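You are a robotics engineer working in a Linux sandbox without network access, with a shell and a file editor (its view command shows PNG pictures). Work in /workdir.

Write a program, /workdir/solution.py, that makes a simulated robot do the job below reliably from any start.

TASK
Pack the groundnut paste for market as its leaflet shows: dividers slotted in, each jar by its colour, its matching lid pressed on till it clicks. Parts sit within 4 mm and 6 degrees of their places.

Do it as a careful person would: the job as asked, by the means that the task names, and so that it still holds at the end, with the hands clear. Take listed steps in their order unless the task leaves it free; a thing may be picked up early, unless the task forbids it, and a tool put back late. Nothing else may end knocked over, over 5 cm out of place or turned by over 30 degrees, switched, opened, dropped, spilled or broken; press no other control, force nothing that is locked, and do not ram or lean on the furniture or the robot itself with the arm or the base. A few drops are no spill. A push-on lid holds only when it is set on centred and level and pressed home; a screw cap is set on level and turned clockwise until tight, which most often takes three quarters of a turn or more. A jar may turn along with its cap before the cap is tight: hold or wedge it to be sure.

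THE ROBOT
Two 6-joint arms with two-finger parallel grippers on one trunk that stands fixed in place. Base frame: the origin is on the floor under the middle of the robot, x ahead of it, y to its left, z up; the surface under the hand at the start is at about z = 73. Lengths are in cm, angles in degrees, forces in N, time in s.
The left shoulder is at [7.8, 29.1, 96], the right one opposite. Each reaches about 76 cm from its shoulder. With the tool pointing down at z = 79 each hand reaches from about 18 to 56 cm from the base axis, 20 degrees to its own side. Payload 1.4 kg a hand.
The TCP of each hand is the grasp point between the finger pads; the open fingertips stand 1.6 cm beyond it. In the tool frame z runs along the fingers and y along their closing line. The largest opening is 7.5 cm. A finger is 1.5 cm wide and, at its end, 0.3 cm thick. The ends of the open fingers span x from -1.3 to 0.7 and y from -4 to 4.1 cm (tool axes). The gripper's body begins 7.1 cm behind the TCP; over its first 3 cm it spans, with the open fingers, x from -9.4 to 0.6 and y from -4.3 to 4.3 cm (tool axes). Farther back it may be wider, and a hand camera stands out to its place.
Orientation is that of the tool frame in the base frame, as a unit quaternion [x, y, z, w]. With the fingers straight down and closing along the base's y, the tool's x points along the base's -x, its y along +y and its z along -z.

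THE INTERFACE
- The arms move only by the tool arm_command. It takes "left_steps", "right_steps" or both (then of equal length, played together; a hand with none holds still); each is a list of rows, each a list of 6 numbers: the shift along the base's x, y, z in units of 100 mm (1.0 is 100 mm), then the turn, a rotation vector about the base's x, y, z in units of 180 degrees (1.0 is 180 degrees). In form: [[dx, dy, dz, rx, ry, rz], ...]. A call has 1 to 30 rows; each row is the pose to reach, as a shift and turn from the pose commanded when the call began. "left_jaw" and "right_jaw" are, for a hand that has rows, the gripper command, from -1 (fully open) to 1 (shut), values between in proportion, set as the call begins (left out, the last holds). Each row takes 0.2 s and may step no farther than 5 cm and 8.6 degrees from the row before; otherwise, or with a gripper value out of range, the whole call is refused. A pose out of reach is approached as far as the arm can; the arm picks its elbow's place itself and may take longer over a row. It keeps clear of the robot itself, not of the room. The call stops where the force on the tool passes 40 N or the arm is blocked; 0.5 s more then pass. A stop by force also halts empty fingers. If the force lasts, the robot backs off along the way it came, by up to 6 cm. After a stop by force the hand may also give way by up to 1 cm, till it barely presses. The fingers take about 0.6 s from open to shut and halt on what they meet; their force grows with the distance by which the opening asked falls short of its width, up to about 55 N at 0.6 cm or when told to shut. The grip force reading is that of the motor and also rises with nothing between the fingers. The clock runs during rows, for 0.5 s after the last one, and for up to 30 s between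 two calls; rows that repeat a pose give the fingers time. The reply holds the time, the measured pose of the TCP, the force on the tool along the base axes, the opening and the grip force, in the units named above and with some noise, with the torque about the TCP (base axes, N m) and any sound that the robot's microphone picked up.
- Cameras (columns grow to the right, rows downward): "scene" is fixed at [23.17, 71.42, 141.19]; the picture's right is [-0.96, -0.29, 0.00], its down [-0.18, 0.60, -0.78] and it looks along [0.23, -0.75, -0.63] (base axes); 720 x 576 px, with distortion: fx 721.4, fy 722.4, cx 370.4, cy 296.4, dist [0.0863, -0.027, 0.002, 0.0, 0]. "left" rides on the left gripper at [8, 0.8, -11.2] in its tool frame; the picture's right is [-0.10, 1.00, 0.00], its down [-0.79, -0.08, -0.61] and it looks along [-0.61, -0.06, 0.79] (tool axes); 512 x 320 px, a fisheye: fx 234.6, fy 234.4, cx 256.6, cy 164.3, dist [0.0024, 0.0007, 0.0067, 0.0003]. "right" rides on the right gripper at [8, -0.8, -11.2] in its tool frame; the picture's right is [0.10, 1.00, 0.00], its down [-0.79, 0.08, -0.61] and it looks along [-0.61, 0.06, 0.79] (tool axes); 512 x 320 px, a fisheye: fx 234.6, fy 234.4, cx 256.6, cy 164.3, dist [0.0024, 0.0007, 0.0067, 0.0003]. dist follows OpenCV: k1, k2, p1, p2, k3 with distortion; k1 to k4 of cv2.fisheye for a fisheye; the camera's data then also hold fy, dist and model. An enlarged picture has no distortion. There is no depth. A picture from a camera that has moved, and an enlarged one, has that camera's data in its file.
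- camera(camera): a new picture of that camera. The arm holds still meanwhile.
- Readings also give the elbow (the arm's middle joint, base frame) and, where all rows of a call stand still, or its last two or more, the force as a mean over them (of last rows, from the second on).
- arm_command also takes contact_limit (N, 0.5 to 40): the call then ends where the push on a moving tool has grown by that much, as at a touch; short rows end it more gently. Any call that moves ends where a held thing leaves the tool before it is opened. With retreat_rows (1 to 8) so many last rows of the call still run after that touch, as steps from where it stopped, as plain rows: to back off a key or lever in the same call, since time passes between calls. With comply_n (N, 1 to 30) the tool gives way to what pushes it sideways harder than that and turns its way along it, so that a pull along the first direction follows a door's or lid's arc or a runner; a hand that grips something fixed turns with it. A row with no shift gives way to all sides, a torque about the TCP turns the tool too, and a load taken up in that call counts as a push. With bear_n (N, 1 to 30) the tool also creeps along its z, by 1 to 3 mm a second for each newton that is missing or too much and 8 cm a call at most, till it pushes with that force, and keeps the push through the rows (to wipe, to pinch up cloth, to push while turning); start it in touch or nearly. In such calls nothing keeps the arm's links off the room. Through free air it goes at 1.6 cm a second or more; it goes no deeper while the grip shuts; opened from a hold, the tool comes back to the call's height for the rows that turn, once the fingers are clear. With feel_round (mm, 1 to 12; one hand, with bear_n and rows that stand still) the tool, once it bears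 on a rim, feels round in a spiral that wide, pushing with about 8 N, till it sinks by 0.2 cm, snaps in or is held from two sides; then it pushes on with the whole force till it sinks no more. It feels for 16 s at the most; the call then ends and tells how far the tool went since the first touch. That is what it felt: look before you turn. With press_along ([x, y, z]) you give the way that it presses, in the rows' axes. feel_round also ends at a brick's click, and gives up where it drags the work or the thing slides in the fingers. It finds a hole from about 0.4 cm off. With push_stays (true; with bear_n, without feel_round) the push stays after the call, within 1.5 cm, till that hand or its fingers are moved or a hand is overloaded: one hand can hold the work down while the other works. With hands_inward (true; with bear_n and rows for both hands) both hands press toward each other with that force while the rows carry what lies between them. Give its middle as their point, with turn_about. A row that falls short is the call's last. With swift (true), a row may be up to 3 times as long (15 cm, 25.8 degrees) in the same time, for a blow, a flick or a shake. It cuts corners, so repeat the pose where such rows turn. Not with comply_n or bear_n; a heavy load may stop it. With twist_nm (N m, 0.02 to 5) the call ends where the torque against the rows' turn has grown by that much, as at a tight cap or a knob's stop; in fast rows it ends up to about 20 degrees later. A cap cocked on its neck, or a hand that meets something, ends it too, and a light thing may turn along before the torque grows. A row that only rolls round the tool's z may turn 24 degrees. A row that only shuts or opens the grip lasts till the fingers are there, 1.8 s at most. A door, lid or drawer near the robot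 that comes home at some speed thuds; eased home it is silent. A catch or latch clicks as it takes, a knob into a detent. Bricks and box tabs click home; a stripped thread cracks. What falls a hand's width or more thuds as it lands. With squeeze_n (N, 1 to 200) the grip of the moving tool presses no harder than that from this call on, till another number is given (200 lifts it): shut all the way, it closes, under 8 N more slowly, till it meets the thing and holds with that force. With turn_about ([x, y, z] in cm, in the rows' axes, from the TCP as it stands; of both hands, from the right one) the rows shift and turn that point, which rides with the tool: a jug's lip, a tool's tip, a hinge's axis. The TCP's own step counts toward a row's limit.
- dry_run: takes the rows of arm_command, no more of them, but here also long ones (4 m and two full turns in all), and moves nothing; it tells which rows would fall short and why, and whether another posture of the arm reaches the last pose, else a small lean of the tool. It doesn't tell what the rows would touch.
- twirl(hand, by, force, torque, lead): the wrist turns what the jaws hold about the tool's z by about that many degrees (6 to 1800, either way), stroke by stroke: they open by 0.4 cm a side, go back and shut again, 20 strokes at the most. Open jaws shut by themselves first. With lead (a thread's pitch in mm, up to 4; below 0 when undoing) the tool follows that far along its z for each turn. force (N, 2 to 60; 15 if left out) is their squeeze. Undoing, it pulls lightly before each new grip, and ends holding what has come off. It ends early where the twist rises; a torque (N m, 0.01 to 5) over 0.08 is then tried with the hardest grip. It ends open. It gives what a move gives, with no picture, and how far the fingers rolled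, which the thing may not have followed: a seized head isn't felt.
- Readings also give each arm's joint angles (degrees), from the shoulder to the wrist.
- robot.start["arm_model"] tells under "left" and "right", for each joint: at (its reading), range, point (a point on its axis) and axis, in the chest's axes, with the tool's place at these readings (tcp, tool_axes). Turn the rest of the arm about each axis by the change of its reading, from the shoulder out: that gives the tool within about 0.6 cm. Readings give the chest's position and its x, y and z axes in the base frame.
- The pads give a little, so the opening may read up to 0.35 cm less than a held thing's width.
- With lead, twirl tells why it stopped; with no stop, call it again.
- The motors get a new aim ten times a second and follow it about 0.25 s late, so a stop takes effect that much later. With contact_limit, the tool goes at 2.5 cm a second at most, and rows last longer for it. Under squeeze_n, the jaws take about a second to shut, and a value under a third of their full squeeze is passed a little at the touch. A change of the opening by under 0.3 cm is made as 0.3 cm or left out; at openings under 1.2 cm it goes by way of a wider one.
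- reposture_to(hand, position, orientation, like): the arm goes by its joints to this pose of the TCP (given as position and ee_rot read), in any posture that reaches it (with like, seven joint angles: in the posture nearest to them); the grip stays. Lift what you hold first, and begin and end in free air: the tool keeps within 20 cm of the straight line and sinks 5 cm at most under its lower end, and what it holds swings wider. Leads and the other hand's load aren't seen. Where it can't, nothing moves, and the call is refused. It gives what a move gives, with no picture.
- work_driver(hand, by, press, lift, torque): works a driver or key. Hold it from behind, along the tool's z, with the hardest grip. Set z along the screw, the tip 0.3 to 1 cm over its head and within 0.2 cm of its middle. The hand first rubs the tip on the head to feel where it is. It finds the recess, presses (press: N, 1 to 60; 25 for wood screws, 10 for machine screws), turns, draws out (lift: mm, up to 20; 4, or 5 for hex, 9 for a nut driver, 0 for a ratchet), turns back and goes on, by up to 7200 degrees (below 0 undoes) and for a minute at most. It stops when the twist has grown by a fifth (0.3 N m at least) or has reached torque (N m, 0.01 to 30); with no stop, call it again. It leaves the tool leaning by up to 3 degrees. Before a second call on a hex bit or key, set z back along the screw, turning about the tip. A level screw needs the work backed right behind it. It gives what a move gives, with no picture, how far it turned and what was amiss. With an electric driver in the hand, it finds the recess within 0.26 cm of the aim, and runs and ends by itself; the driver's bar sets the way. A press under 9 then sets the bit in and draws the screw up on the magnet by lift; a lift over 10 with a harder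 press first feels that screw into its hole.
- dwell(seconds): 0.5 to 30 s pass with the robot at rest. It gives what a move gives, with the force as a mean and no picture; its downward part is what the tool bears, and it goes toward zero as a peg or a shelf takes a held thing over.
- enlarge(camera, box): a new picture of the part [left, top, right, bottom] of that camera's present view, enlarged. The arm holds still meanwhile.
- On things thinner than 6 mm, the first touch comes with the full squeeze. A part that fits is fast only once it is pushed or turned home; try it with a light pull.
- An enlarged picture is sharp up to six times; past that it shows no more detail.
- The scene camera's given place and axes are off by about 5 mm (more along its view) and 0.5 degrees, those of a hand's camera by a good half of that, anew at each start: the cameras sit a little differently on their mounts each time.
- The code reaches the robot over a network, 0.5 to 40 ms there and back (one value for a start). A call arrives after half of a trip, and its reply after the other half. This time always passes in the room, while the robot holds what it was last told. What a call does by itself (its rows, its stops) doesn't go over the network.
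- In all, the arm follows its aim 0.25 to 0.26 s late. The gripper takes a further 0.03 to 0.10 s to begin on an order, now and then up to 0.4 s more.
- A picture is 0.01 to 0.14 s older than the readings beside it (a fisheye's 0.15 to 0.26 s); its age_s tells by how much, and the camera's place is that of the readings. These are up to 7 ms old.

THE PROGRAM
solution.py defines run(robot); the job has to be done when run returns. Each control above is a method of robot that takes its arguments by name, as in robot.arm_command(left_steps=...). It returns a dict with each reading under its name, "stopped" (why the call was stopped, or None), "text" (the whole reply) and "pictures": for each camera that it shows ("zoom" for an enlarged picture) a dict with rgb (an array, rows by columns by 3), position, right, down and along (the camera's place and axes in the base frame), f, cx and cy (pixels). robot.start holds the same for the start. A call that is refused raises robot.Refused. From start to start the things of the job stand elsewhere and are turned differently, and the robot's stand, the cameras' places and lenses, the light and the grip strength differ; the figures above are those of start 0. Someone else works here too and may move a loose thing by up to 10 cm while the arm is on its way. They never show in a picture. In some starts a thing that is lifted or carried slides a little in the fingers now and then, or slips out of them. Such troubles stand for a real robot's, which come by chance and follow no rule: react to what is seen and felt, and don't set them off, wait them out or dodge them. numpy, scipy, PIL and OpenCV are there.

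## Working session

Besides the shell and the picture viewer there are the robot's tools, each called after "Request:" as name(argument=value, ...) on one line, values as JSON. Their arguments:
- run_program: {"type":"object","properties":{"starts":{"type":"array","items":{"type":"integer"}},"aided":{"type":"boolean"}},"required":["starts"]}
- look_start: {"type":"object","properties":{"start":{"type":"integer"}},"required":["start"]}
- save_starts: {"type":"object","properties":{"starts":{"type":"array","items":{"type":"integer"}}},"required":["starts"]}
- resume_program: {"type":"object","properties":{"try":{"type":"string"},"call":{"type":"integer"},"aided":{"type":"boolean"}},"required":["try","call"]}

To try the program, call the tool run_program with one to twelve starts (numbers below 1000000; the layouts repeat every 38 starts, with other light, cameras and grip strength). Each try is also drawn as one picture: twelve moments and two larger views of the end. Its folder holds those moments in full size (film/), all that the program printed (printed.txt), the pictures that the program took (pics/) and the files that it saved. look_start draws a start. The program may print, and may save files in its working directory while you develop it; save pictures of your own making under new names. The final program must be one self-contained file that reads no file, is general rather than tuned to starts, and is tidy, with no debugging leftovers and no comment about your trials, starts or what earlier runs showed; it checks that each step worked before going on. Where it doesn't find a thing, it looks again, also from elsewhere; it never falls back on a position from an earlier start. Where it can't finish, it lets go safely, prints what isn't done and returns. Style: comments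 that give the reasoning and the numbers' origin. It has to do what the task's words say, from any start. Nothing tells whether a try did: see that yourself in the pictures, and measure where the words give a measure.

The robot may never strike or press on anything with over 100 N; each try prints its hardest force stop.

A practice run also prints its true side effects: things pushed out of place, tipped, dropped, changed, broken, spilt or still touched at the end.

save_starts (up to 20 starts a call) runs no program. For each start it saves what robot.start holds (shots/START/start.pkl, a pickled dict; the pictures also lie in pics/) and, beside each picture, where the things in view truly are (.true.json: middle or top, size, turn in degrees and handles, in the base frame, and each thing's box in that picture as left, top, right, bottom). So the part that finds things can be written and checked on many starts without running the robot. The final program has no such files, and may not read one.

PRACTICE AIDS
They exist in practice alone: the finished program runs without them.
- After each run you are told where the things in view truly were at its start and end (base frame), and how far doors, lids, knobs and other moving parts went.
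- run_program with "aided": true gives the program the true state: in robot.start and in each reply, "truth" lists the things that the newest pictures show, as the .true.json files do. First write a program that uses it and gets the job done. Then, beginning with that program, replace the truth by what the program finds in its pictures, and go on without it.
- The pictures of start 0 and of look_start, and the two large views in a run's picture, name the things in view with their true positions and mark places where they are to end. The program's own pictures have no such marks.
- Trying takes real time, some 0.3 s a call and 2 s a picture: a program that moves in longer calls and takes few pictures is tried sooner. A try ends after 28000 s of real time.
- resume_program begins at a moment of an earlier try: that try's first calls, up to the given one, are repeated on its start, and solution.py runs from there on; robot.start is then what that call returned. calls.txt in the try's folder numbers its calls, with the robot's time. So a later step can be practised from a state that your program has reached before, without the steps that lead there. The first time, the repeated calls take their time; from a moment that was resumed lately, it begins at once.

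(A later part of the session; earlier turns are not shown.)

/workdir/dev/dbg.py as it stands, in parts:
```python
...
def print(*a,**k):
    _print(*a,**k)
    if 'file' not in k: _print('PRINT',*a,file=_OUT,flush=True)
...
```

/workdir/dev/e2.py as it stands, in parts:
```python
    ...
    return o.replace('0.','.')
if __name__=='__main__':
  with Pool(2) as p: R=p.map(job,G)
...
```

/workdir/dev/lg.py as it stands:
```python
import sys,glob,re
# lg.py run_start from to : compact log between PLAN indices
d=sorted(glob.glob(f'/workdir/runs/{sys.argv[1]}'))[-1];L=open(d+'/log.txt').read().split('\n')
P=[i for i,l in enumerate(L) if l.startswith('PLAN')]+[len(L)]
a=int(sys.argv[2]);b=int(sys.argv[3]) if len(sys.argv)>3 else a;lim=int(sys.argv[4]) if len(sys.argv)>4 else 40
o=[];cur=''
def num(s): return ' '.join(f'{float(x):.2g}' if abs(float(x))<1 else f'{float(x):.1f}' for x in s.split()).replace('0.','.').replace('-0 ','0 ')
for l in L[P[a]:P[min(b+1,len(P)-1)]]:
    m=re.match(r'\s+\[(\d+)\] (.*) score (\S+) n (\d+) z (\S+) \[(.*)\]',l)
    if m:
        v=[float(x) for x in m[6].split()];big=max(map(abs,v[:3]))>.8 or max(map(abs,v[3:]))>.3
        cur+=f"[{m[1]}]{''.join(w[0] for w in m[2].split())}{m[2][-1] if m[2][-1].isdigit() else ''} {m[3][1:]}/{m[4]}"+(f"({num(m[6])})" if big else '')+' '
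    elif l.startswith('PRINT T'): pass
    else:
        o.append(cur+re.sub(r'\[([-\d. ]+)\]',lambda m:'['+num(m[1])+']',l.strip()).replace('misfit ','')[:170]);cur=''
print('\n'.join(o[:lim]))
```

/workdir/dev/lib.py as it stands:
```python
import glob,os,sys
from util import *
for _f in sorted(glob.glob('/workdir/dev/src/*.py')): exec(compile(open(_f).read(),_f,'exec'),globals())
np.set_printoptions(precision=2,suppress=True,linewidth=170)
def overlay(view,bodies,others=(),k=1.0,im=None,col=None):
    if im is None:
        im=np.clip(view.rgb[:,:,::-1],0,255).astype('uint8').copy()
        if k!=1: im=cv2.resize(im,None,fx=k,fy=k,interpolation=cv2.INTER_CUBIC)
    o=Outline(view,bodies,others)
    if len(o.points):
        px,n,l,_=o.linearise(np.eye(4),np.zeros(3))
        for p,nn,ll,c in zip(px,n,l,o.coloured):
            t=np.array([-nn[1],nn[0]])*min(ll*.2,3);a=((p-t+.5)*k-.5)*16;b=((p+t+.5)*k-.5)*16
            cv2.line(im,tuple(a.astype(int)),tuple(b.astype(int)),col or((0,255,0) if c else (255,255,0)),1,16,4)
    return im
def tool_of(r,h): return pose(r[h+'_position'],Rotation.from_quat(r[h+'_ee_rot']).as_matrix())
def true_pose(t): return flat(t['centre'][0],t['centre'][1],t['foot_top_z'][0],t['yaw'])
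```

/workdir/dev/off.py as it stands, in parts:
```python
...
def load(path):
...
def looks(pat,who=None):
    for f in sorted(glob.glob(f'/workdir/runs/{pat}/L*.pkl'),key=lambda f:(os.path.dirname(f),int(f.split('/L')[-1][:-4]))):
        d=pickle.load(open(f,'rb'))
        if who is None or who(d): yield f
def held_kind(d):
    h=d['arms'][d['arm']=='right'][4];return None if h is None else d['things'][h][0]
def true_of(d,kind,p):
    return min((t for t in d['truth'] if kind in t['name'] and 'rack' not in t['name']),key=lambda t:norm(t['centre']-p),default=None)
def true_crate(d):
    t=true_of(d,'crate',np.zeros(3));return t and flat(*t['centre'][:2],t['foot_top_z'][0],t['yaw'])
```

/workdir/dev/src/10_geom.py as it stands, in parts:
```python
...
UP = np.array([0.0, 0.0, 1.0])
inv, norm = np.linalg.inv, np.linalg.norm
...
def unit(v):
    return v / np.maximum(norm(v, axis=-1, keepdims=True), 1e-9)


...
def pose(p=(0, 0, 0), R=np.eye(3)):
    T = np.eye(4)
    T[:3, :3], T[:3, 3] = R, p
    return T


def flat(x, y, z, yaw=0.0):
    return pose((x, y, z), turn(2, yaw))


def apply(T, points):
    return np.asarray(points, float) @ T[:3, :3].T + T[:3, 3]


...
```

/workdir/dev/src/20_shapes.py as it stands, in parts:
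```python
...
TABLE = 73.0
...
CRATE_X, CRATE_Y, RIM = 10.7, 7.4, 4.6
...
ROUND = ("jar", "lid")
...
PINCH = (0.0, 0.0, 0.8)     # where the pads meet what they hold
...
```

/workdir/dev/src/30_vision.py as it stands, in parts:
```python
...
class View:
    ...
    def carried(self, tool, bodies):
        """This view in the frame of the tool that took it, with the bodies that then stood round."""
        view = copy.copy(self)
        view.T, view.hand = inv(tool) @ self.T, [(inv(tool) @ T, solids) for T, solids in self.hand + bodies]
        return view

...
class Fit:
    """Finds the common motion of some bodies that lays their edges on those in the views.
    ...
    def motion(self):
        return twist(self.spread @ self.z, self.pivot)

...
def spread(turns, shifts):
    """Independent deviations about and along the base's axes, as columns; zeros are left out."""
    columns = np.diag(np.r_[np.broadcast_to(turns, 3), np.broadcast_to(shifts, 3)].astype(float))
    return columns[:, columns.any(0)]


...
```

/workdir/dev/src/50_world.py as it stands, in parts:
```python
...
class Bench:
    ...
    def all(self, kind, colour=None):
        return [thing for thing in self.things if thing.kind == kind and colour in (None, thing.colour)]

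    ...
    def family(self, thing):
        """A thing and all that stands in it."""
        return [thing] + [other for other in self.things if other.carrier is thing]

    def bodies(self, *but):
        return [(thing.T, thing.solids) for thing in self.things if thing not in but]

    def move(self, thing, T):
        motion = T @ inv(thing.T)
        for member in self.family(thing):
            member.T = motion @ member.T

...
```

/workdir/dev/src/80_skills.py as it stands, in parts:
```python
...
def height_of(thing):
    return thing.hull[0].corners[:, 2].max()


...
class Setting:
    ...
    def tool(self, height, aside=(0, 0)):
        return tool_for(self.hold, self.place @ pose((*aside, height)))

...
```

View /workdir/dev/v/b.png

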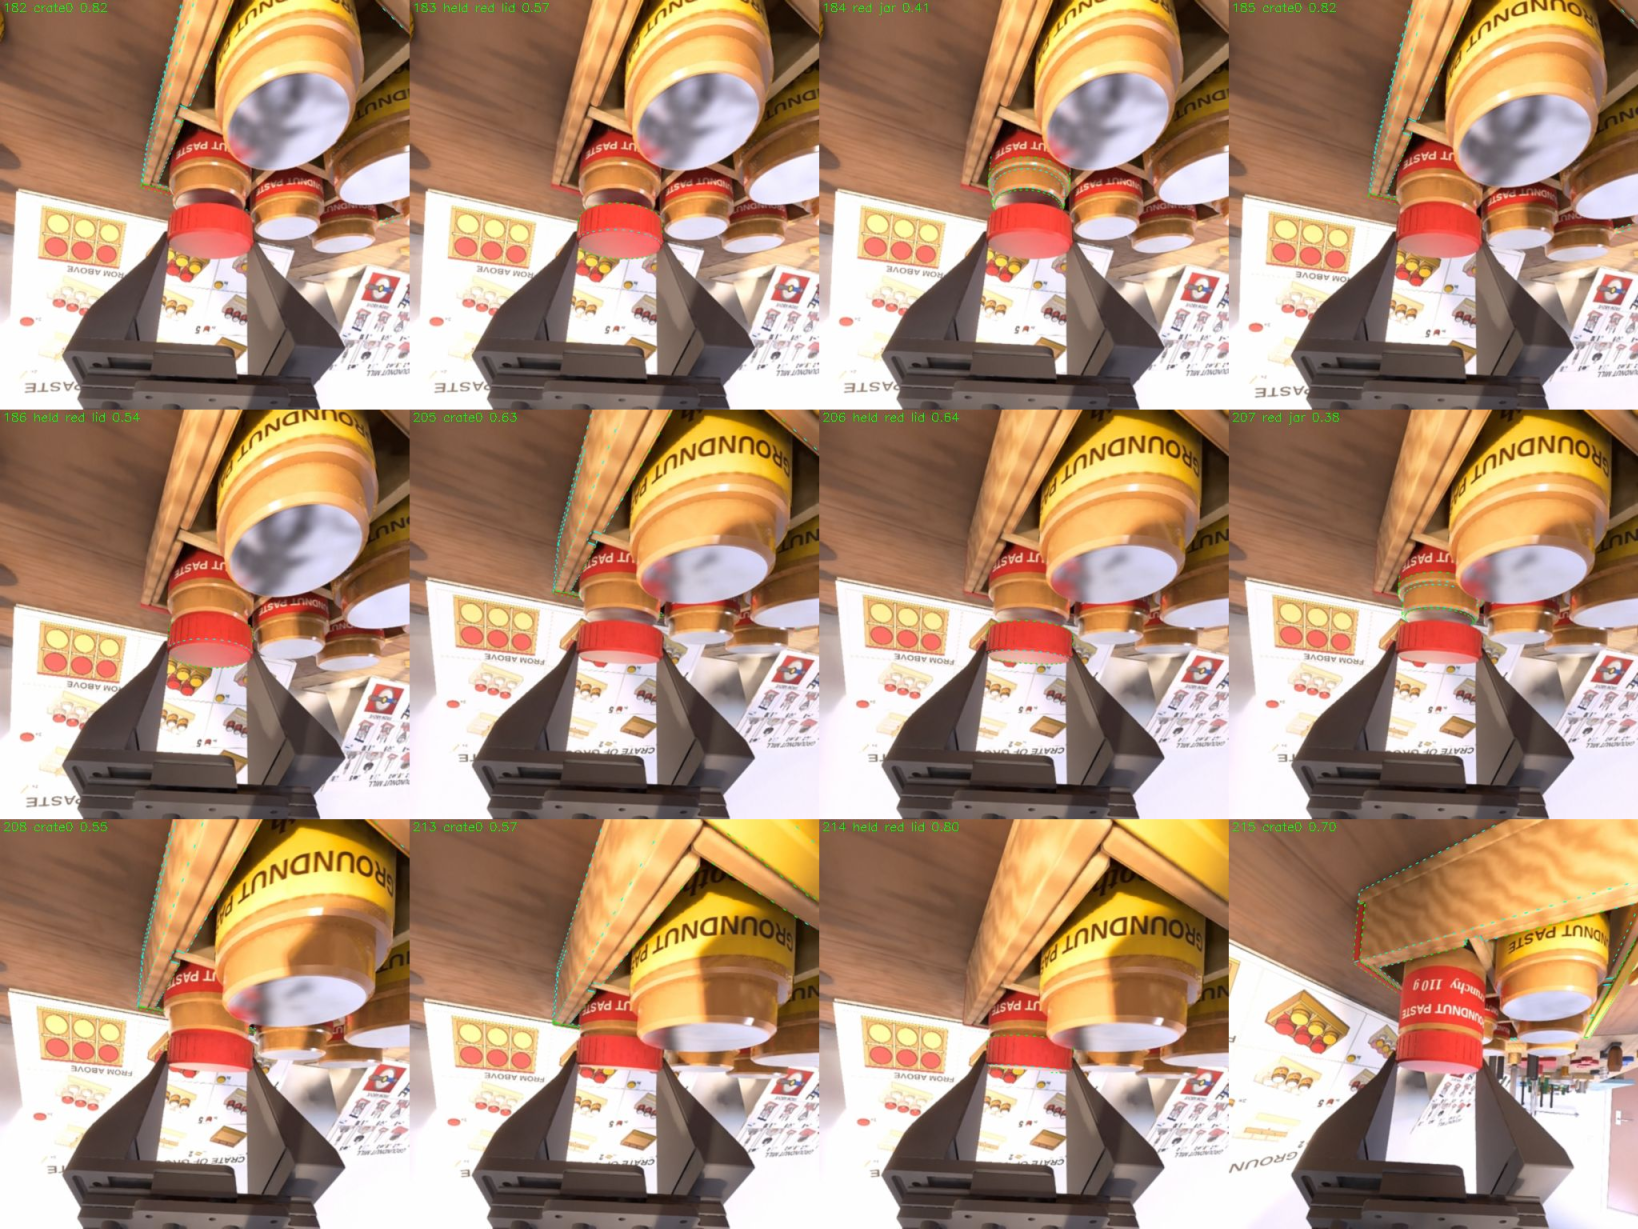

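View /workdir/dev/v/a.png

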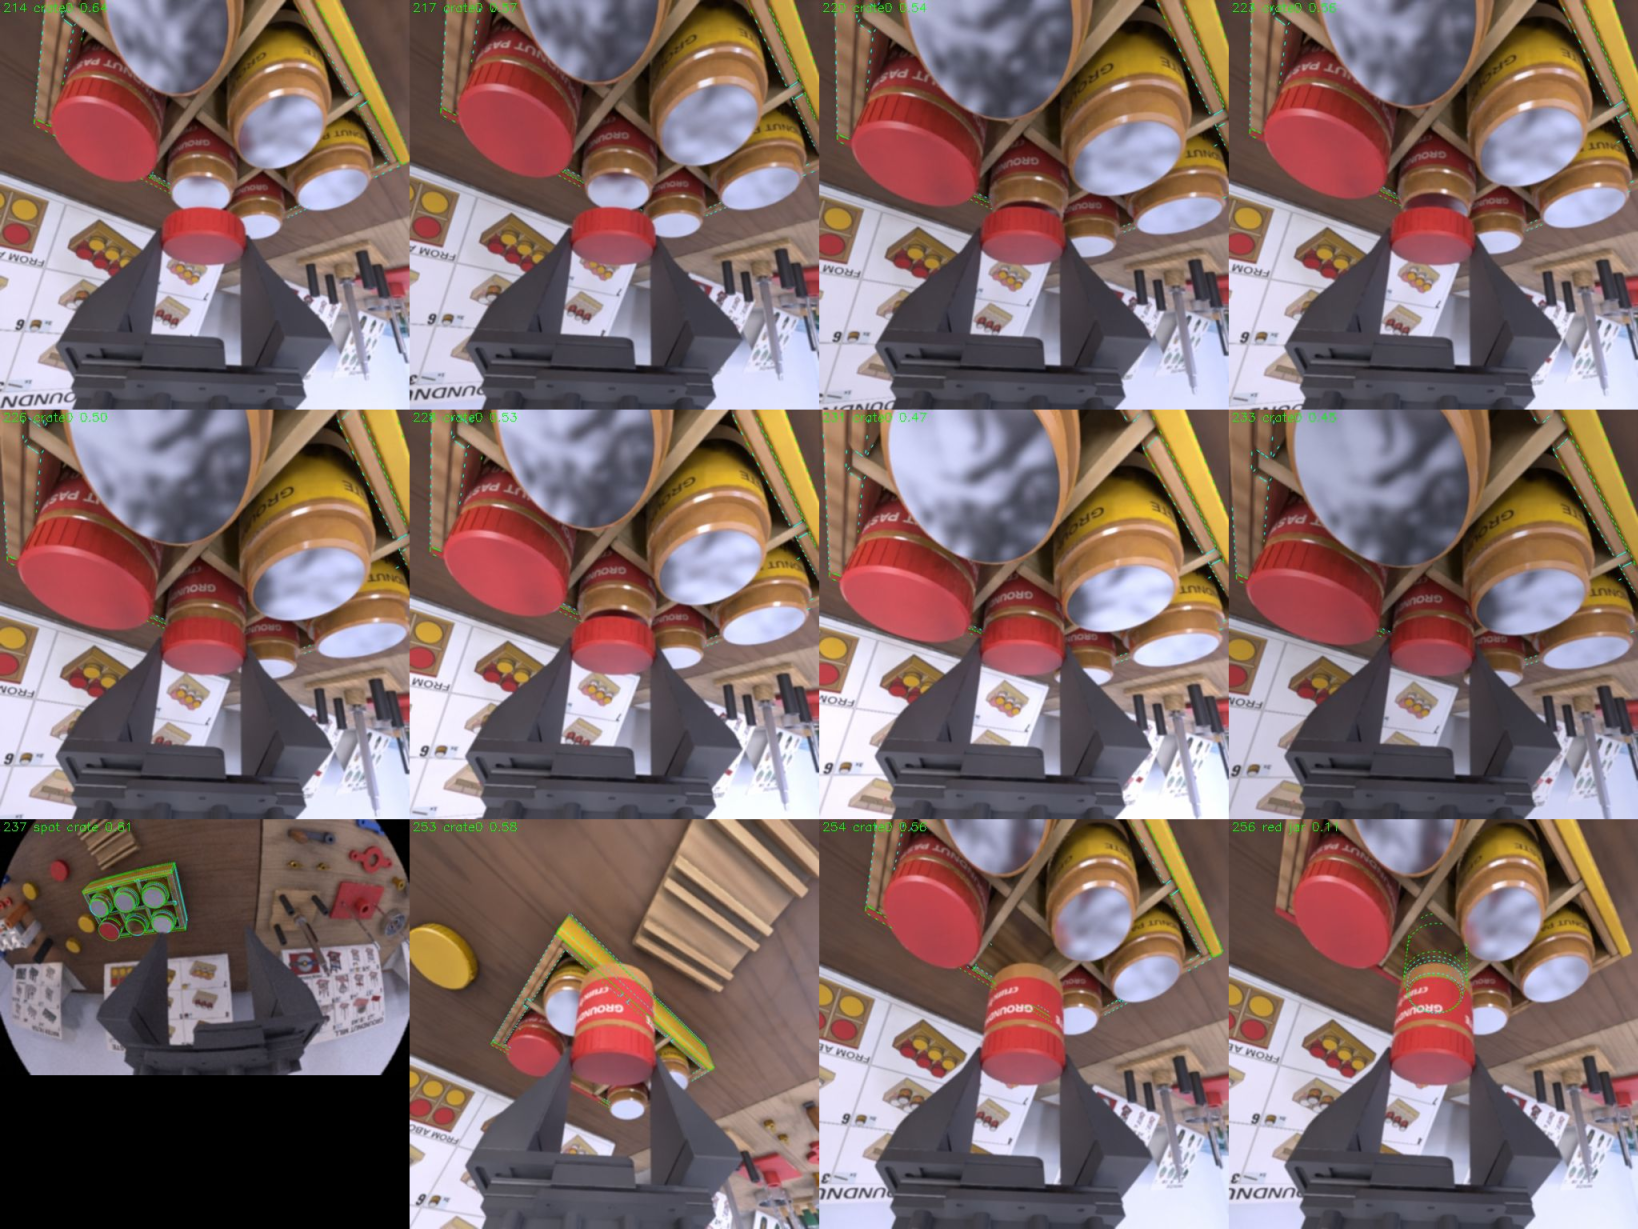

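```bash
cd /workdir/dev; cat off.py util.py | head -70; cat > drift.py <<'E'
import sys,glob,pickle,re,numpy as np
for d in sorted(glob.glob(f'/workdir/runs/{sys.argv[1]}*')):
    o='';last=None
    for f in sorted(glob.glob(d+'/L*.pkl'),key=lambda f:int(re.findall(r'L(\d+)',f)[-1])):
        L=pickle.load(open(f,'rb'));c=[t for t in L['truth'] if 'crate' in t['name']]
        if not c: continue
        p=np.r_[c[0]['centre'][:2],c[0]['yaw']/8]
        h=[L['things'][a[4]][0] for a in L['arms'] if a[4] is not None]
        if last is None or np.linalg.norm(p-last)>.8:
            o+=f" {L['n']}:{''.join(h)}:{L['who'][2]}({p[0]:.1f},{p[1]:.1f},{p[2]*8:.0f})";last=p
    print(d[-7:],o)
E
python3 drift.py 027
```

```text
from lib import *
import pickle,json
def note(*a):
    if len(a)>1 and isinstance(a[1],Fit): FITS.append(a)
import lib;lib.note=note;FITS=[]
SEATS=[s for x in STEPS for s in x[2]]
_P={}
def pic(run,at):
    if run not in _P: _P[run]=[(f,json.load(open(f))) for f in glob.glob(f'{run}/pics/*_zoom.json')]
    f,p=min(_P[run],key=lambda e:norm(e[1]['position']-at));return dict(p,rgb=cv2.imread(f[:-4]+'png')[:,:,::-1])
def load(path):
    d=pickle.load(open(path,'rb'));b=Bench.__new__(Bench);b.state=d['state'];b.cov=d['cov'];b.zone=d['zone'];b.arms=[]
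    b.things=[Thing(k,T,c) for k,T,c,_,_ in d['things']];b.crate=b.all('crate')[0]
    for t,(_,_,_,c,s) in zip(b.things,d['things']): t.carrier=None if c is None else b.things[c];t.seat=None if s is None else SEATS[s]
    for i,(name,x) in enumerate(zip(('left','right'),d['arms'])):
        a=Arm.__new__(Arm);a.name=name;a.side=1-2*i;a.offsets=b.state[6*i:6*i+6];(a.rest,a.unsure,a.mount,a.given_mount,h,a.grip,ho)=x
        a.joints=a.rest;a.opening=7.5;a.views=[];a.held=None if h is None else b.things[h];a.hold=ho and Hold(ho[0],(a,ho[1],ho[2]),ho[3]);b.arms.append(a)
    if 'arm' not in d: return b
    a=b.arms[d['arm']=='right'];a.joints=d['joints'];a.opening=d['opening']
    v=View(pic(os.path.dirname(path),(forward(a.side,a.joints)@a.given_mount)[:3,3]));v.joints=d['joints'];a.place(v)
    return b,a,v,d
def looks(pat,who=None):
    for f in sorted(glob.glob(f'/workdir/runs/{pat}/L*.pkl'),key=lambda f:(os.path.dirname(f),int(f.split('/L')[-1][:-4]))):
        d=pickle.load(open(f,'rb'))
        if who is None or who(d): yield f
def held_kind(d):
    h=d['arms'][d['arm']=='right'][4];return None if h is None else d['things'][h][0]
def true_of(d,kind,p):
    return min((t for t in d['truth'] if kind in t['name'] and 'rack' not in t['name']),key=lambda t:norm(t['centre']-p),default=None)
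def true_crate(d):
    t=true_of(d,'crate',np.zeros(3));return t and flat(*t['centre'][:2],t['foot_top_z'][0],t['yaw'])
import json,pickle,numpy as np,cv2
def truth(s):
    T={}
    for c in ['scene','left','right']:
        for t in json.load(open(f'/workdir/shots/{s}/pics/000_{c}.true.json'))['things']:
            T[(t['name'],tuple(t['centre']))]=t
    return list(T.values())
def start(s): return pickle.load(open(f'/workdir/shots/{s}/start.pkl','rb'))
def loadpic(f):
    d=json.load(open(f.replace('.png','.json')))
    d={k:(np.array(v) if isinstance(v,list) else v) for k,v in d.items()}
    d['rgb']=cv2.imread(f)[:,:,::-1].copy(); return d
def sheet(ims,cols,out,scale=1.0):
    H=max(i.shape[0] for i in ims);W=max(i.shape[1] for i in ims)
    ims=[cv2.copyMakeBorder(i,0,H-i.shape[0],0,W-i.shape[1],0) for i in ims]
    while len(ims)%cols: ims.append(np.zeros_like(ims[0]))
    im=np.vstack([np.hstack(ims[i:i+cols]) for i in range(0,len(ims),cols)])
    if scale!=1: im=cv2.resize(im,None,fx=scale,fy=scale,interpolation=cv2.INTER_AREA)
    cv2.imwrite(out,im)
def plot(series,size=(520,380),title='',eq=False):
    """series: list of (x,y,colour,line?)"""
    W,H=size;im=np.full((H,W,3),255,np.uint8)
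    X=np.concatenate([np.asarray(s[0],float) for s in series]);Y=np.concatenate([np.asarray(s[1],float) for s in series])
    x0,x1,y0,y1=X.min(),X.max()+1e-9,Y.min(),Y.max()+1e-9
    f=lambda x,y:(int(45+(x-x0)/(x1-x0)*(W-60)),int(H-25-(y-y0)/(y1-y0)*(H-50)))
    for t in np.linspace(0,1,5):
        x=x0+t*(x1-x0);y=y0+t*(y1-y0)
        cv2.line(im,f(x,y0),f(x,y1),(225,)*3);cv2.line(im,f(x0,y),f(x1,y),(225,)*3)
        cv2.putText(im,'%.2f'%x,(f(x,y0)[0]-18,H-8),0,.4,(0,0,0));cv2.putText(im,'%.2f'%y,(0,f(x0,y)[1]),0,.4,(0,0,0))
    for s in series:
        P=[f(a,b) for a,b in zip(s[0],s[1])]
        if len(s)<4 or s[3]: cv2.polylines(im,[np.array(P)],False,s[2],1,16)
        for p in P: cv2.circle(im,p,2,s[2],-1)
    cv2.putText(im,title,(50,15),0,.5,(0,0,0));return im
_start0  52::pack(51.3,2.2,-89) 152:short:slot_in(50.6,3.0,-89) 244:jar:centre(49.9,3.4,-89) 404:jar:centre(49.1,3.6,-88)
_start1  48::pack(51.5,-8.5,-90) 161:short:slot_in(50.4,-9.0,-91) 203:jar:centre(49.5,-8.9,-89) 211:jar:centre(48.6,-8.2,-85) 298:jar:centre(47.8,-8.1,-88) 306:jar:centre(46.7,-8.2,-89) 314:jar:centre(45.3,-8.4,-89) 651:lid:hover(44.5,-8.6,-87)
_start2  52::pack(55.8,-10.1,-89) 98::advance(54.9,-10.3,-89) 135:short:slot_in(54.1,-10.4,-88) 175:short:slot_in(53.2,-10.8,-90) 186::advance(52.3,-11.4,-90) 274:jar:centre(51.5,-11.9,-92) 282:jar:centre(50.6,-12.0,-97) 291::advance(49.9,-12.2,-100)
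_start4  63::pack(46.5,11.5,-90) 121:short:slot_in(45.9,12.2,-90) 132::advance(45.2,12.7,-90) 169::advance(44.5,13.3,-90)
_start5  50::pack(51.5,11.5,-90) 157:short:slot_in(50.7,12.5,-89) 198:jar:centre(50.0,13.0,-91) 477:lid:hover(50.9,12.5,-84)
_start7  50::pack(56.2,-9.5,-90) 115:short:slot_in(55.1,-9.8,-90) 156:short:slot_in(54.1,-10.3,-90) 245:jar:centre(53.2,-10.0,-91) 253:jar:centre(51.8,-9.0,-93) 308:jar:centre(50.9,-8.7,-96)
```

```bash
cd /workdir/dev; python3 lg.py 027_start1 5 5 16 | cut -c1-220; echo; python3 lg.py 027_start2 4 5 24| cut -c1-220
```

```text
PLAN red jar [39.0 18.0] [0 3.3] right 37 0.0 85 2.4 call 260
[109]rj .54/142 [110]yj .11/13(-.02 .01 0 3.7 4.8 -.02) [111]yj .57/131 [112]rj .63/161 [113]rj .61/153 take miss [-.37 -.52 -1.1]
[114]rj .56/134 take miss [-.02 -.39 -.66]
[115]rj .54/120 take miss [.35 .13 .07]
grip 5.28
[116]hrj .63/120 [117]c0 .65/141 [118]hrj .57/113 [-.46 -.78 7.3 -.46 -.78 7.3] 3.2 TRUE [-.51 -.78 7.3] tilt 2 dz 0.3 EST [-.57 -.65 7.3] 286
[119]c0 .68/128 [120]hrj .57/109 [-.1 -.5 7.2 -.1 -.5 7.2] 1.3 TRUE [-.11 -.59 7.1] tilt 1 dz 0.1 EST [-.16 -.47 7.2] 289
[121]c0 .73/111 [122]hrj .52/98 [.15 -.1 4.5 .15 -.1 4.5] 0.6 TRUE [.11 -.2 4.4] tilt 1 dz 0.1 EST [.12 -.08 4.5] 292
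[123]c0 .60/128 [124]hrj .57/104 [.21 -.34 2.4 .21 -.34 2.4] 0.5 TRUE [.2 -.31 2.3] tilt 1 dz 0.2 EST [.19 -.33 2.4] 295
[125]c0 .69/118 [126]hrj .56/83(0 -1.1 0 -.24 0 .33) [-.04 .53 -.07 -.04 .53 -.07] 1.0 TRUE [.02 .1 -0] tilt 1 dz 0.1 EST [-.05 .48 -.07] 298
[127]c0 .65/115(.03 -.01 -.4 -.59 -.04 .05) [128]hrj .51/76 [-.02 .54 .25 -.02 .54 .25] 0.7 TRUE [-.04 .1 .3] tilt 0 dz 0.1 EST [-.02 .5 .25] 302
[129]c0 .64/128(0 -.14 -.38 -.82 -.04 .04) [130]hrj .50/73 [.17 .24 .13 .17 .24 .13] 0.5 TRUE [.15 -.2 .2] tilt 0 dz 0.0 EST [.16 .22 .13] 306
[131]c1 .61/128(.03 -.02 -.59 -.98 -.14 .02) [132]hrj .49/69 [-.15 .28 .17 -.15 .28 .17] 0.5 TRUE [-.15 -.2 .3] tilt 0 dz 0.1 EST [-.16 .26 .17] 310
[133]c1 .60/135(.02 -.12 -.44 -1.4 -.15 .04) [134]hrj .48/69 [-.01 .22 .1 -.01 .22 .1] 0.4 TRUE [.05 -.3 .2] tilt 0 dz 0.0 EST [-.01 .2 .1] 314
[135]c0 .59/115(-.03 .07 -.25 -1.1 -.09 .03) [136]rj .46/107 DONE red jar [.12 .02 -.13 .12 .02 -.13] 630.3

PLAN red jar [46.7 16.8] [6.6 3.3] right 41 0.0 79 2.6 call 235
[94]rj .60/155(-.11 .02 0 .19 .58 .34) [95]yj .49/35(-.03 .02 0 .2 .6 .32) [96]yj .64/180(.14 -.08 0 -.2 .63 .35) [97]rj .60/146 [98]rj .53/98 take miss [.08 -.33 -.48]
[99]rj .52/90 take miss [.04 -.07 -.15]
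grip 5.27
[100]hrj .68/93(0 -1.9 0 -.17 -.05 .45) [101]c0 .67/305 [102]hrj .61/95(0 2.8 0 .14 .04 -.06) [-.14 -.77 7.6 -.14 -.77 7.6] 4.1 TRUE [-.05 -.71 7.6] tilt 2 dz 0.2 EST [-.26 -.57 7.6] 258
[103]c0 .80/279 [104]hrj .64/98(0 .85 0 .01 .04 -.01) [-.55 -.25 7.5 -.55 -.25 7.5] 0.5 TRUE [-.35 -.31 7.5] tilt 2 dz 0.3 EST [-.57 -.24 7.5] 261
[105]c0 .79/223 [106]hrj .59/96 [-.09 -.1 4.5 -.09 -.1 4.5] 0.5 TRUE [.15 -.32 4.6] tilt 3 dz 0.3 EST [-.11 -.08 4.5] 264
[107]c0 .80/224(.06 -.04 -1.1 -.17 -.21 .04) [108]hrj .61/79 [-.42 -.23 2.2 -.42 -.23 2.2] 0.8 TRUE [-.3 -.3 2.2] tilt 3 dz 0.3 EST [-.43 -.19 2.2] 267
[109]c0 .73/167(.28 .2 -.99 -.23 -.18 .08) [110]hrj .50/51 [-.29 .04 -.04 -.29 .04 -.04] 0.2 TRUE [-.06 -.09 -0] tilt 3 dz 0.4 EST [-.3 .03 -.04] 270
[111]c0 .69/162(.26 .3 -.98 -.28 -.26 .05) [112]hrj .60/72(0 -1.3 0 -.07 -.01 -.05) [-.3 .14 .18 -.3 .14 .18] 1.5 TRUE [-.01 -.07 .1] tilt 2 dz 0.2 EST [-.25 .08 .18] 274
[113]c2 .70/176(.18 -.29 -2.8 -.55 -.17 .11) [114]hrj .63/70(0 -.92 0 -.02 -.01 .02) [-.23 .57 -.09 -.23 .57 -.09] 0.7 TRUE [.27 .19 -.1] tilt 1 dz 0.1 EST [-.2 .57 -.09] 278
[115]c0 .64/212(.21 0 -2.2 -.49 -.14 .01) [116]hrj .61/66 [-.14 .3 .2 -.14 .3 .2] 0.6 TRUE [.13 .15 .2] tilt 0 dz 0.0 EST [-.13 .27 .2] 282
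[117]c1 .61/248(.19 -.3 -3.5 -.74 -.17 -0) [118]hrj .63/72 [-.21 .24 .18 -.21 .24 .18] 0.6 TRUE [.27 .01 .2] tilt 1 dz 0.1 EST [-.17 .23 .18] 286
[119]c1 .63/296(-.29 -.07 -2.6 -.72 -.17 -.08) [120]rj .46/88(.01 -.17 0 -.33 -.07 -.31) DONE red jar [-.09 -.08 -.13 -.09 -.08 -.13] 569.9
PLAN red jar [7.6 16.1] [0 3.3] left 61 0.0 28 4.6 call 291
[121]rj .46/105(-.43 .49 0 .11 .31 .07) [122]yj .36/26(.14 .03 0 -.18 .38 .16) [123]rj .62/113 [124]rj .61/75 take miss [-.39 .27 -.88]
[125]rj .62/71 take miss [-.29 .05 -.83]
[126]rj .58/70 take miss [-.1 -.16 -.35]
grip 5.27
[127]hrj .71/75(0 1.3 0 .09 .03 .09) [128]c0 .70/110(.05 -.12 -.79 -.59 -.34 .27) [129]hrj .67/74 [-.93 -.28 7.6 -.93 -.28 7.6] 1.8 TRUE [-.91 -.42 7.6] tilt 1 dz 0.1 EST [-.92 -.19 7.6] 319
[130]c0 .78/119 [131]hrj .71/75 [-.2 .32 7.2 -.2 .32 7.2] 0.7 TRUE [-.18 .02 7.2] tilt 2 dz 0.2 EST [-.21 .35 7.2] 322
[132]c0 .46/61 [133]hrj .58/59 [-.22 -.71 3.8 -.22 -.71 3.8] 1.1 TRUE [-.25 -.7 3.7] tilt 2 dz 0.3 EST [-.19 -.66 3.8] 325
[134]c0 .31/23 TROUBLE the crate is not where it was [('hover', 1512), ('lower', 1518), ('look', 1493), ('sight_crate', 976)] call 328
[135]sc .34/482(-1.7 -2.6 1.1 .77 .29 -.87) [136]sc .64/881(-.16 .13 -.19 .14 -1.6 -.43) [137]sc .64/597(-.6 1.3 -.4 .44 .67 -.21) [138]sc .68/1094(-.28 .27 -.21 .15 .48 -.21) [139]sc .68/1093(-.22 .18 3.8 1.0 4.6 -.21) 
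```

```bash
cd /workdir/dev; cat > e20.py <<'E'
from off import *
import multiprocessing as mp
def one(f):
    try:
        b,a,v,d=load(f);th=a.held;C=true_crate(d)
        if C is None: return
        h=height_of(th)/2;t=true_of(d,th.kind,apply(th.T,h*UP))
        if t is None or norm(t['centre']-apply(th.T,h*UP))>2.5: return
        tp=apply(inv(C),t['centre'])
        # contents at their true places
        b.move(b.crate,flat(*b.state[12:14],TABLE,b.state[14]))
        for o in b.family(b.crate)[1:]:
            o.T=b.crate.T@o.seat
            if o.kind in ROUND:
                q=true_of(d,o.kind,apply(C@o.seat,UP*height_of(o)/2))
                if q is not None:
                    e=apply(inv(C@o.seat),q['centre'])[:2]
                    if norm(e)<.7: o.T=o.T@pose((*e,0))
        piv=b.crate.T[:3,3]+RIM*UP;out=[]
        fam=b.family(b.crate)
        for mem in ([b.crate],[m for m in fam if m.kind not in ROUND],fam):
            fit=Fit([v],[(m.T,m.solids) for m in mem],b.bodies(*mem),piv,spread(.6,.3))
            out.append((inv(fit.motion@b.crate.T)@a.tool,fit.score,fit.count))
        g0=a.grip.copy()
        ax=np.kron(np.eye(2),np.c_[np.cross([0,1,0],g0[:3,2]),[0,1,0],g0[:3,2]])
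        fit=Fit([v.carried(a.tool,b.bodies(th))],[(g0,th.solids)],[],np.array(PINCH),ax@spread([0,3,0],[.3,.1,.3]))
        return dict(f=f,kind=th.kind,tilt=a.hold.tilt,tp=tp,out=out,g0=g0,g1=fit.motion@g0,hs=fit.score,h=h,pushed=d['pushed'],id=(os.path.dirname(f),d['arms'][d['arm']=='right'][4],a.name),ttilt=t['tilt'],n=len(fam))
    except Exception as e: print(f,repr(e))
if __name__=='__main__':
    F=list(looks('02[57]_*',lambda d:held_kind(d) in ROUND and d['who'][0]=='look' and d['truth']))
    print(len(F))
    with mp.Pool(2) as p: R=[r for r in p.map(one,F,8) if r]
    pickle.dump(R,open('e20.pkl','wb'))
E
OMP_NUM_THREADS=1 timeout 570 python3 e20.py
cat > e21.py <<'E'
from off import *
R=pickle.load(open('e20.pkl','rb'))
def err(r,i,g):
    T=r['out'][i][0];e=apply(T@r[g],r['h']*UP)-r['tp'];y=T[:3,1];x=unit(np.cross(y,UP))
    if x@T[:3,0]>0: x=-x
    return np.array([e@x,e@np.cross(UP,x),e[2]])
for kind in ROUND:
  for lo,hi in((0,20),(20,35),(35,70)):
    S=[r for r in R if r['kind']==kind and lo<r['tilt']<=hi and not r['pushed'] and r['hs']>.45]
    if not S: continue
    print(kind,lo,hi,len(S))
    for i in range(3):
        print('  ',i,' | '.join(f"{np.median(E,0)} {np.percentile(abs(E-np.median(E,0)),80,0)}" for g in('g0','g1') for E in [np.array([err(r,i,g) for r in S])]),'score',np.percentile([r['out'][i][1] for r in S],[5,50]),'n',np.percentile([r['out'][i][2] for r in S],[5,50]))
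E
python3 e21.py
```

```text
472
jar 0 20 75
   0 [ 0.02 -0.02  0.09] [0.11 0.13 0.08] | [ 0.02 -0.01  0.09] [0.1  0.13 0.08] score [0.65 0.74] n [222.4 331. ]
   1 [ 0.09 -0.    0.1 ] [0.07 0.11 0.09] | [ 0.08 -0.    0.09] [0.07 0.11 0.09] score [0.69 0.76] n [408.4 503. ]
   2 [0.07 0.   0.1 ] [0.07 0.1  0.09] | [0.07 0.01 0.1 ] [0.07 0.1  0.08] score [0.57 0.67] n [523. 656.]
jar 20 35 33
   0 [ 0.06 -0.02  0.1 ] [0.12 0.13 0.05] | [ 0.06 -0.02  0.09] [0.11 0.14 0.06] score [0.62 0.73] n [175.4 259. ]
   1 [0.08 0.01 0.1 ] [0.09 0.08 0.08] | [0.09 0.01 0.1 ] [0.08 0.08 0.09] score [0.65 0.74] n [286.2 430. ]
   2 [0.05 0.   0.1 ] [0.09 0.06 0.06] | [ 0.06 -0.    0.09] [0.08 0.07 0.06] score [0.54 0.63] n [347.6 564. ]
jar 35 70 46
   0 [ 0.16 -0.05  0.06] [0.23 0.09 0.13] | [ 0.11 -0.04  0.07] [0.22 0.09 0.11] score [0.36 0.75] n [ 32.75 135.  ]
   1 [0.12 0.   0.15] [0.17 0.06 0.14] | [0.11 0.01 0.15] [0.14 0.06 0.13] score [0.64 0.77] n [183.25 291.  ]
   2 [ 0.15 -0.    0.12] [0.2  0.07 0.12] | [0.15 0.   0.11] [0.16 0.06 0.1 ] score [0.53 0.58] n [322.5 431. ]
lid 0 20 27
   0 [-0.02  0.02  0.04] [0.2  0.11 0.15] | [-0.02  0.01  0.02] [0.14 0.11 0.11] score [0.62 0.76] n [141.2 224. ]
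   1 [ 0.03 -0.01 -0.06] [0.14 0.08 0.18] | [ 0.02 -0.03 -0.01] [0.09 0.08 0.12] score [0.66 0.78] n [223.6 369. ]
   2 [ 0.02 -0.01 -0.03] [0.14 0.08 0.15] | [ 0.01 -0.01 -0.04] [0.1  0.07 0.08] score [0.46 0.55] n [606.9 789. ]
lid 20 35 16
   0 [ 0.1  -0.05 -0.07] [0.08 0.08 0.06] | [ 0.04 -0.04 -0.05] [0.1  0.09 0.05] score [0.53 0.65] n [ 80.75 164.  ]
   1 [ 0.1   0.02 -0.05] [0.13 0.1  0.1 ] | [ 0.05  0.03 -0.03] [0.08 0.11 0.09] score [0.6  0.66] n [141.25 240.  ]
   2 [ 0.07 -0.   -0.05] [0.11 0.04 0.06] | [ 0.04 -0.   -0.04] [0.12 0.04 0.07] score [0.43 0.5 ] n [525.25 609.  ]
lid 35 70 79
   0 [-0.14 -0.02  0.07] [0.15 0.11 0.11] | [-0.14 -0.01  0.09] [0.2  0.12 0.1 ] score [0.56 0.71] n [30.9 97. ]
   1 [-0.13 -0.05  0.09] [0.14 0.08 0.09] | [-0.12 -0.05  0.1 ] [0.16 0.09 0.06] score [0.61 0.73] n [ 75.3 133. ]
   2 [-0.18 -0.02  0.11] [0.12 0.05 0.08] | [-0.2  -0.01  0.12] [0.13 0.06 0.07] score [0.44 0.51] n [311.7 479. ]
```

```bash
cd /workdir/dev; cat > e22.py <<'E'
from off import *
import multiprocessing as mp
def one(f):
    try:
        b,a,v,d=load(f);th=a.held;C=true_crate(d)
        if C is None: return
        t=true_of(d,'lid',apply(th.T,.8*UP))
        if t is None or norm(t['centre']-apply(th.T,.8*UP))>2.5: return
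        b.move(b.crate,flat(*b.state[12:14],TABLE,b.state[14]))
        fam=b.family(b.crate);mem=[m for m in fam if m.kind not in ROUND]
        for o in mem[1:]: o.T=b.crate.T@o.seat
        jar=min(b.all('jar'),key=lambda j:norm(j.T[:2,3]-th.T[:2,3]))
        q=true_of(d,'jar',apply(C@jar.seat,UP*3.1))
        if q is None or norm(q['centre']-apply(C@jar.seat,UP*3.1))>.7: return
        fit=Fit([v],[(m.T,m.solids) for m in mem],b.bodies(*mem),b.crate.T[:3,3]+RIM*UP,spread(.6,.3));b.move(b.crate,fit.motion@b.crate.T)
        out=[];P=b.crate.T@jar.seat@pose((*apply(inv(C@jar.seat),q['centre'])[:2],0));out.append((P,0,0))
        P=P@pose((*np.random.randn(2)*.1,0))
        for sp in (spread(0,[.2,.2,.03]),spread(0,[.2,.2,.15]),spread(0,.4)):
            ft=Fit([v],[(P,jar.solids)],b.bodies(jar),P[:3,3]+UP,sp);out.append((ft.motion@P,ft.score,ft.count))
        g0=a.grip.copy();tr=C[:3,:3].T@(np.array(t['centre'])-q['centre'])
        x=unit(np.cross(a.tool[:3,1],UP));x*=-np.sign(x@a.tool[:3,0]);M=np.array([x,np.cross(UP,x),UP])
        E=[M@(apply(a.tool@g0,.8*UP)-apply(T,3.1*UP)-b.crate.T[:3,:3]@tr) for T,_,_ in out]
        return dict(f=f,tilt=a.hold.tilt,E=np.array(E),s=[o[1] for o in out],hgt=tr[2]-2.65,id=(os.path.dirname(f)[-6:],d['arms'][d['arm']=='right'][4]))
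    except Exception as e: print(f,repr(e))
if __name__=='__main__':
    F=list(looks('02[57]_*',lambda d:held_kind(d)=='lid' and d['who'][0]=='look' and d['truth'] and not d['pushed']))
    with mp.Pool(2) as p: R=[r for r in p.map(one,F,8) if r]
    for k in sorted({(r['tilt'],r['id']) for r in R}):
        S=[r for r in R if (r['tilt'],r['id'])==k];E=np.array([r['E'] for r in S])
        print(k[0],k[1],len(S),' | '.join(f'{np.median(E[:,i,0]):5.2f} {np.median(E[:,i,1]):5.2f} {np.median(E[:,i,2]):5.2f} s{E[:,i,0].std():.2f}' for i in range(4)),np.median([r['s'] for r in S],0)[1:])
E
OMP_NUM_THREADS=1 timeout 570 python3 e22.py
```

```text
12 ('start1', 12) 3  0.02 -0.14 -0.09 s0.02 |  0.08 -0.08 -0.09 s0.08 |  0.04 -0.08 -0.06 s0.07 | -0.06 -0.08  0.08 s0.16 [0.31 0.31 0.29]
12 ('start1', 13) 3 -0.09 -0.11 -0.20 s0.06 | -0.18 -0.02 -0.20 s0.07 | -0.16 -0.02 -0.25 s0.09 | -0.11 -0.05 -0.25 s0.02 [0.36 0.37 0.37]
12 ('start1', 15) 3  0.00  0.01 -0.07 s0.03 | -0.15 -0.09 -0.07 s0.05 | -0.15 -0.08 -0.06 s0.03 | -0.15 -0.06 -0.04 s0.10 [0.41 0.42 0.42]
12 ('start3', 16) 3  0.18  0.05 -0.30 s0.01 |  0.09  0.10 -0.30 s0.01 |  0.13  0.10 -0.33 s0.02 |  0.15  0.11 -0.12 s0.52 [0.46 0.43 0.44]
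12 ('start3', 17) 3  0.14 -0.00 -0.33 s0.01 |  0.05 -0.02 -0.33 s0.03 |  0.10 -0.02 -0.36 s0.03 |  0.08 -0.04 -0.40 s0.05 [0.45 0.44 0.47]
12 ('start4', 12) 3 -0.04 -0.07  0.03 s0.02 | -0.09 -0.07  0.02 s0.03 | -0.09 -0.03  0.07 s0.01 | -0.12 -0.07  0.13 s0.04 [0.37 0.37 0.35]
19 ('start1', 14) 3 -0.09  0.03  0.03 s0.08 | -0.06 -0.02  0.04 s0.06 | -0.09 -0.02  0.07 s0.07 | -0.07 -0.01  0.06 s0.10 [0.3  0.29 0.28]
19 ('start3', 12) 3  0.17 -0.07 -0.18 s0.02 |  0.06  0.03 -0.19 s0.02 |  0.09 -0.03 -0.24 s0.01 |  0.16  0.04 -0.30 s0.03 [0.29 0.27 0.29]
19 ('start3', 13) 3  0.21 -0.02 -0.16 s0.02 |  0.12 -0.01 -0.17 s0.02 |  0.17  0.00 -0.26 s0.05 |  0.22 -0.00 -0.36 s0.05 [0.51 0.51 0.53]
26 ('start0', 13) 3 -0.04  0.07 -0.05 s0.03 | -0.03  0.03 -0.06 s0.16 | -0.05  0.04 -0.03 s0.13 | -0.05  0.06  0.01 s0.15 [0.33 0.34 0.35]
26 ('start3', 14) 3  0.20 -0.14 -0.19 s0.02 |  0.15 -0.04 -0.18 s0.08 |  0.23 -0.05 -0.13 s0.11 |  0.20 -0.04 -0.07 s0.09 [0.45 0.44 0.44]
32 ('start0', 14) 5  0.05 -0.05 -0.09 s0.07 | -0.02 -0.08 -0.10 s0.08 | -0.01 -0.07 -0.10 s0.09 | -0.08 -0.08  0.05 s0.33 [0.35 0.39 0.38]
37 ('start4', 14) 23 -0.14 -0.10 -0.02 s0.12 | -0.23 -0.09 -0.00 s0.13 | -0.22 -0.09  0.01 s0.12 | -0.32 -0.10  0.07 s0.22 [0.41 0.4  0.4 ]
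37 ('start5', 14) 9 -0.07 -0.04 -0.07 s0.03 | -0.18 -0.04 -0.08 s0.13 | -0.14 -0.05 -0.06 s0.12 | -0.26 -0.02  0.03 s0.25 [0.43 0.42 0.42]
41 ('start3', 15) 3  0.15 -0.03 -0.07 s0.02 |  0.01 -0.03 -0.07 s0.02 | -0.00 -0.03 -0.03 s0.11 | -0.02 -0.03 -0.02 s0.12 [0.47 0.48 0.47]
45 ('start7', 14) 26 -0.14 -0.03 -0.01 s0.16 | -0.22  0.02  0.00 s0.17 | -0.27  0.02 -0.01 s0.16 | -0.34  0.00  0.03 s0.18 [0.42 0.42 0.41]
49 ('start1', 17) 3 -0.18 -0.03  0.06 s0.04 | -0.27 -0.03  0.07 s0.09 | -0.35 -0.03  0.12 s0.05 | -0.40 -0.02  0.15 s0.08 [0.47 0.47 0.49]
```

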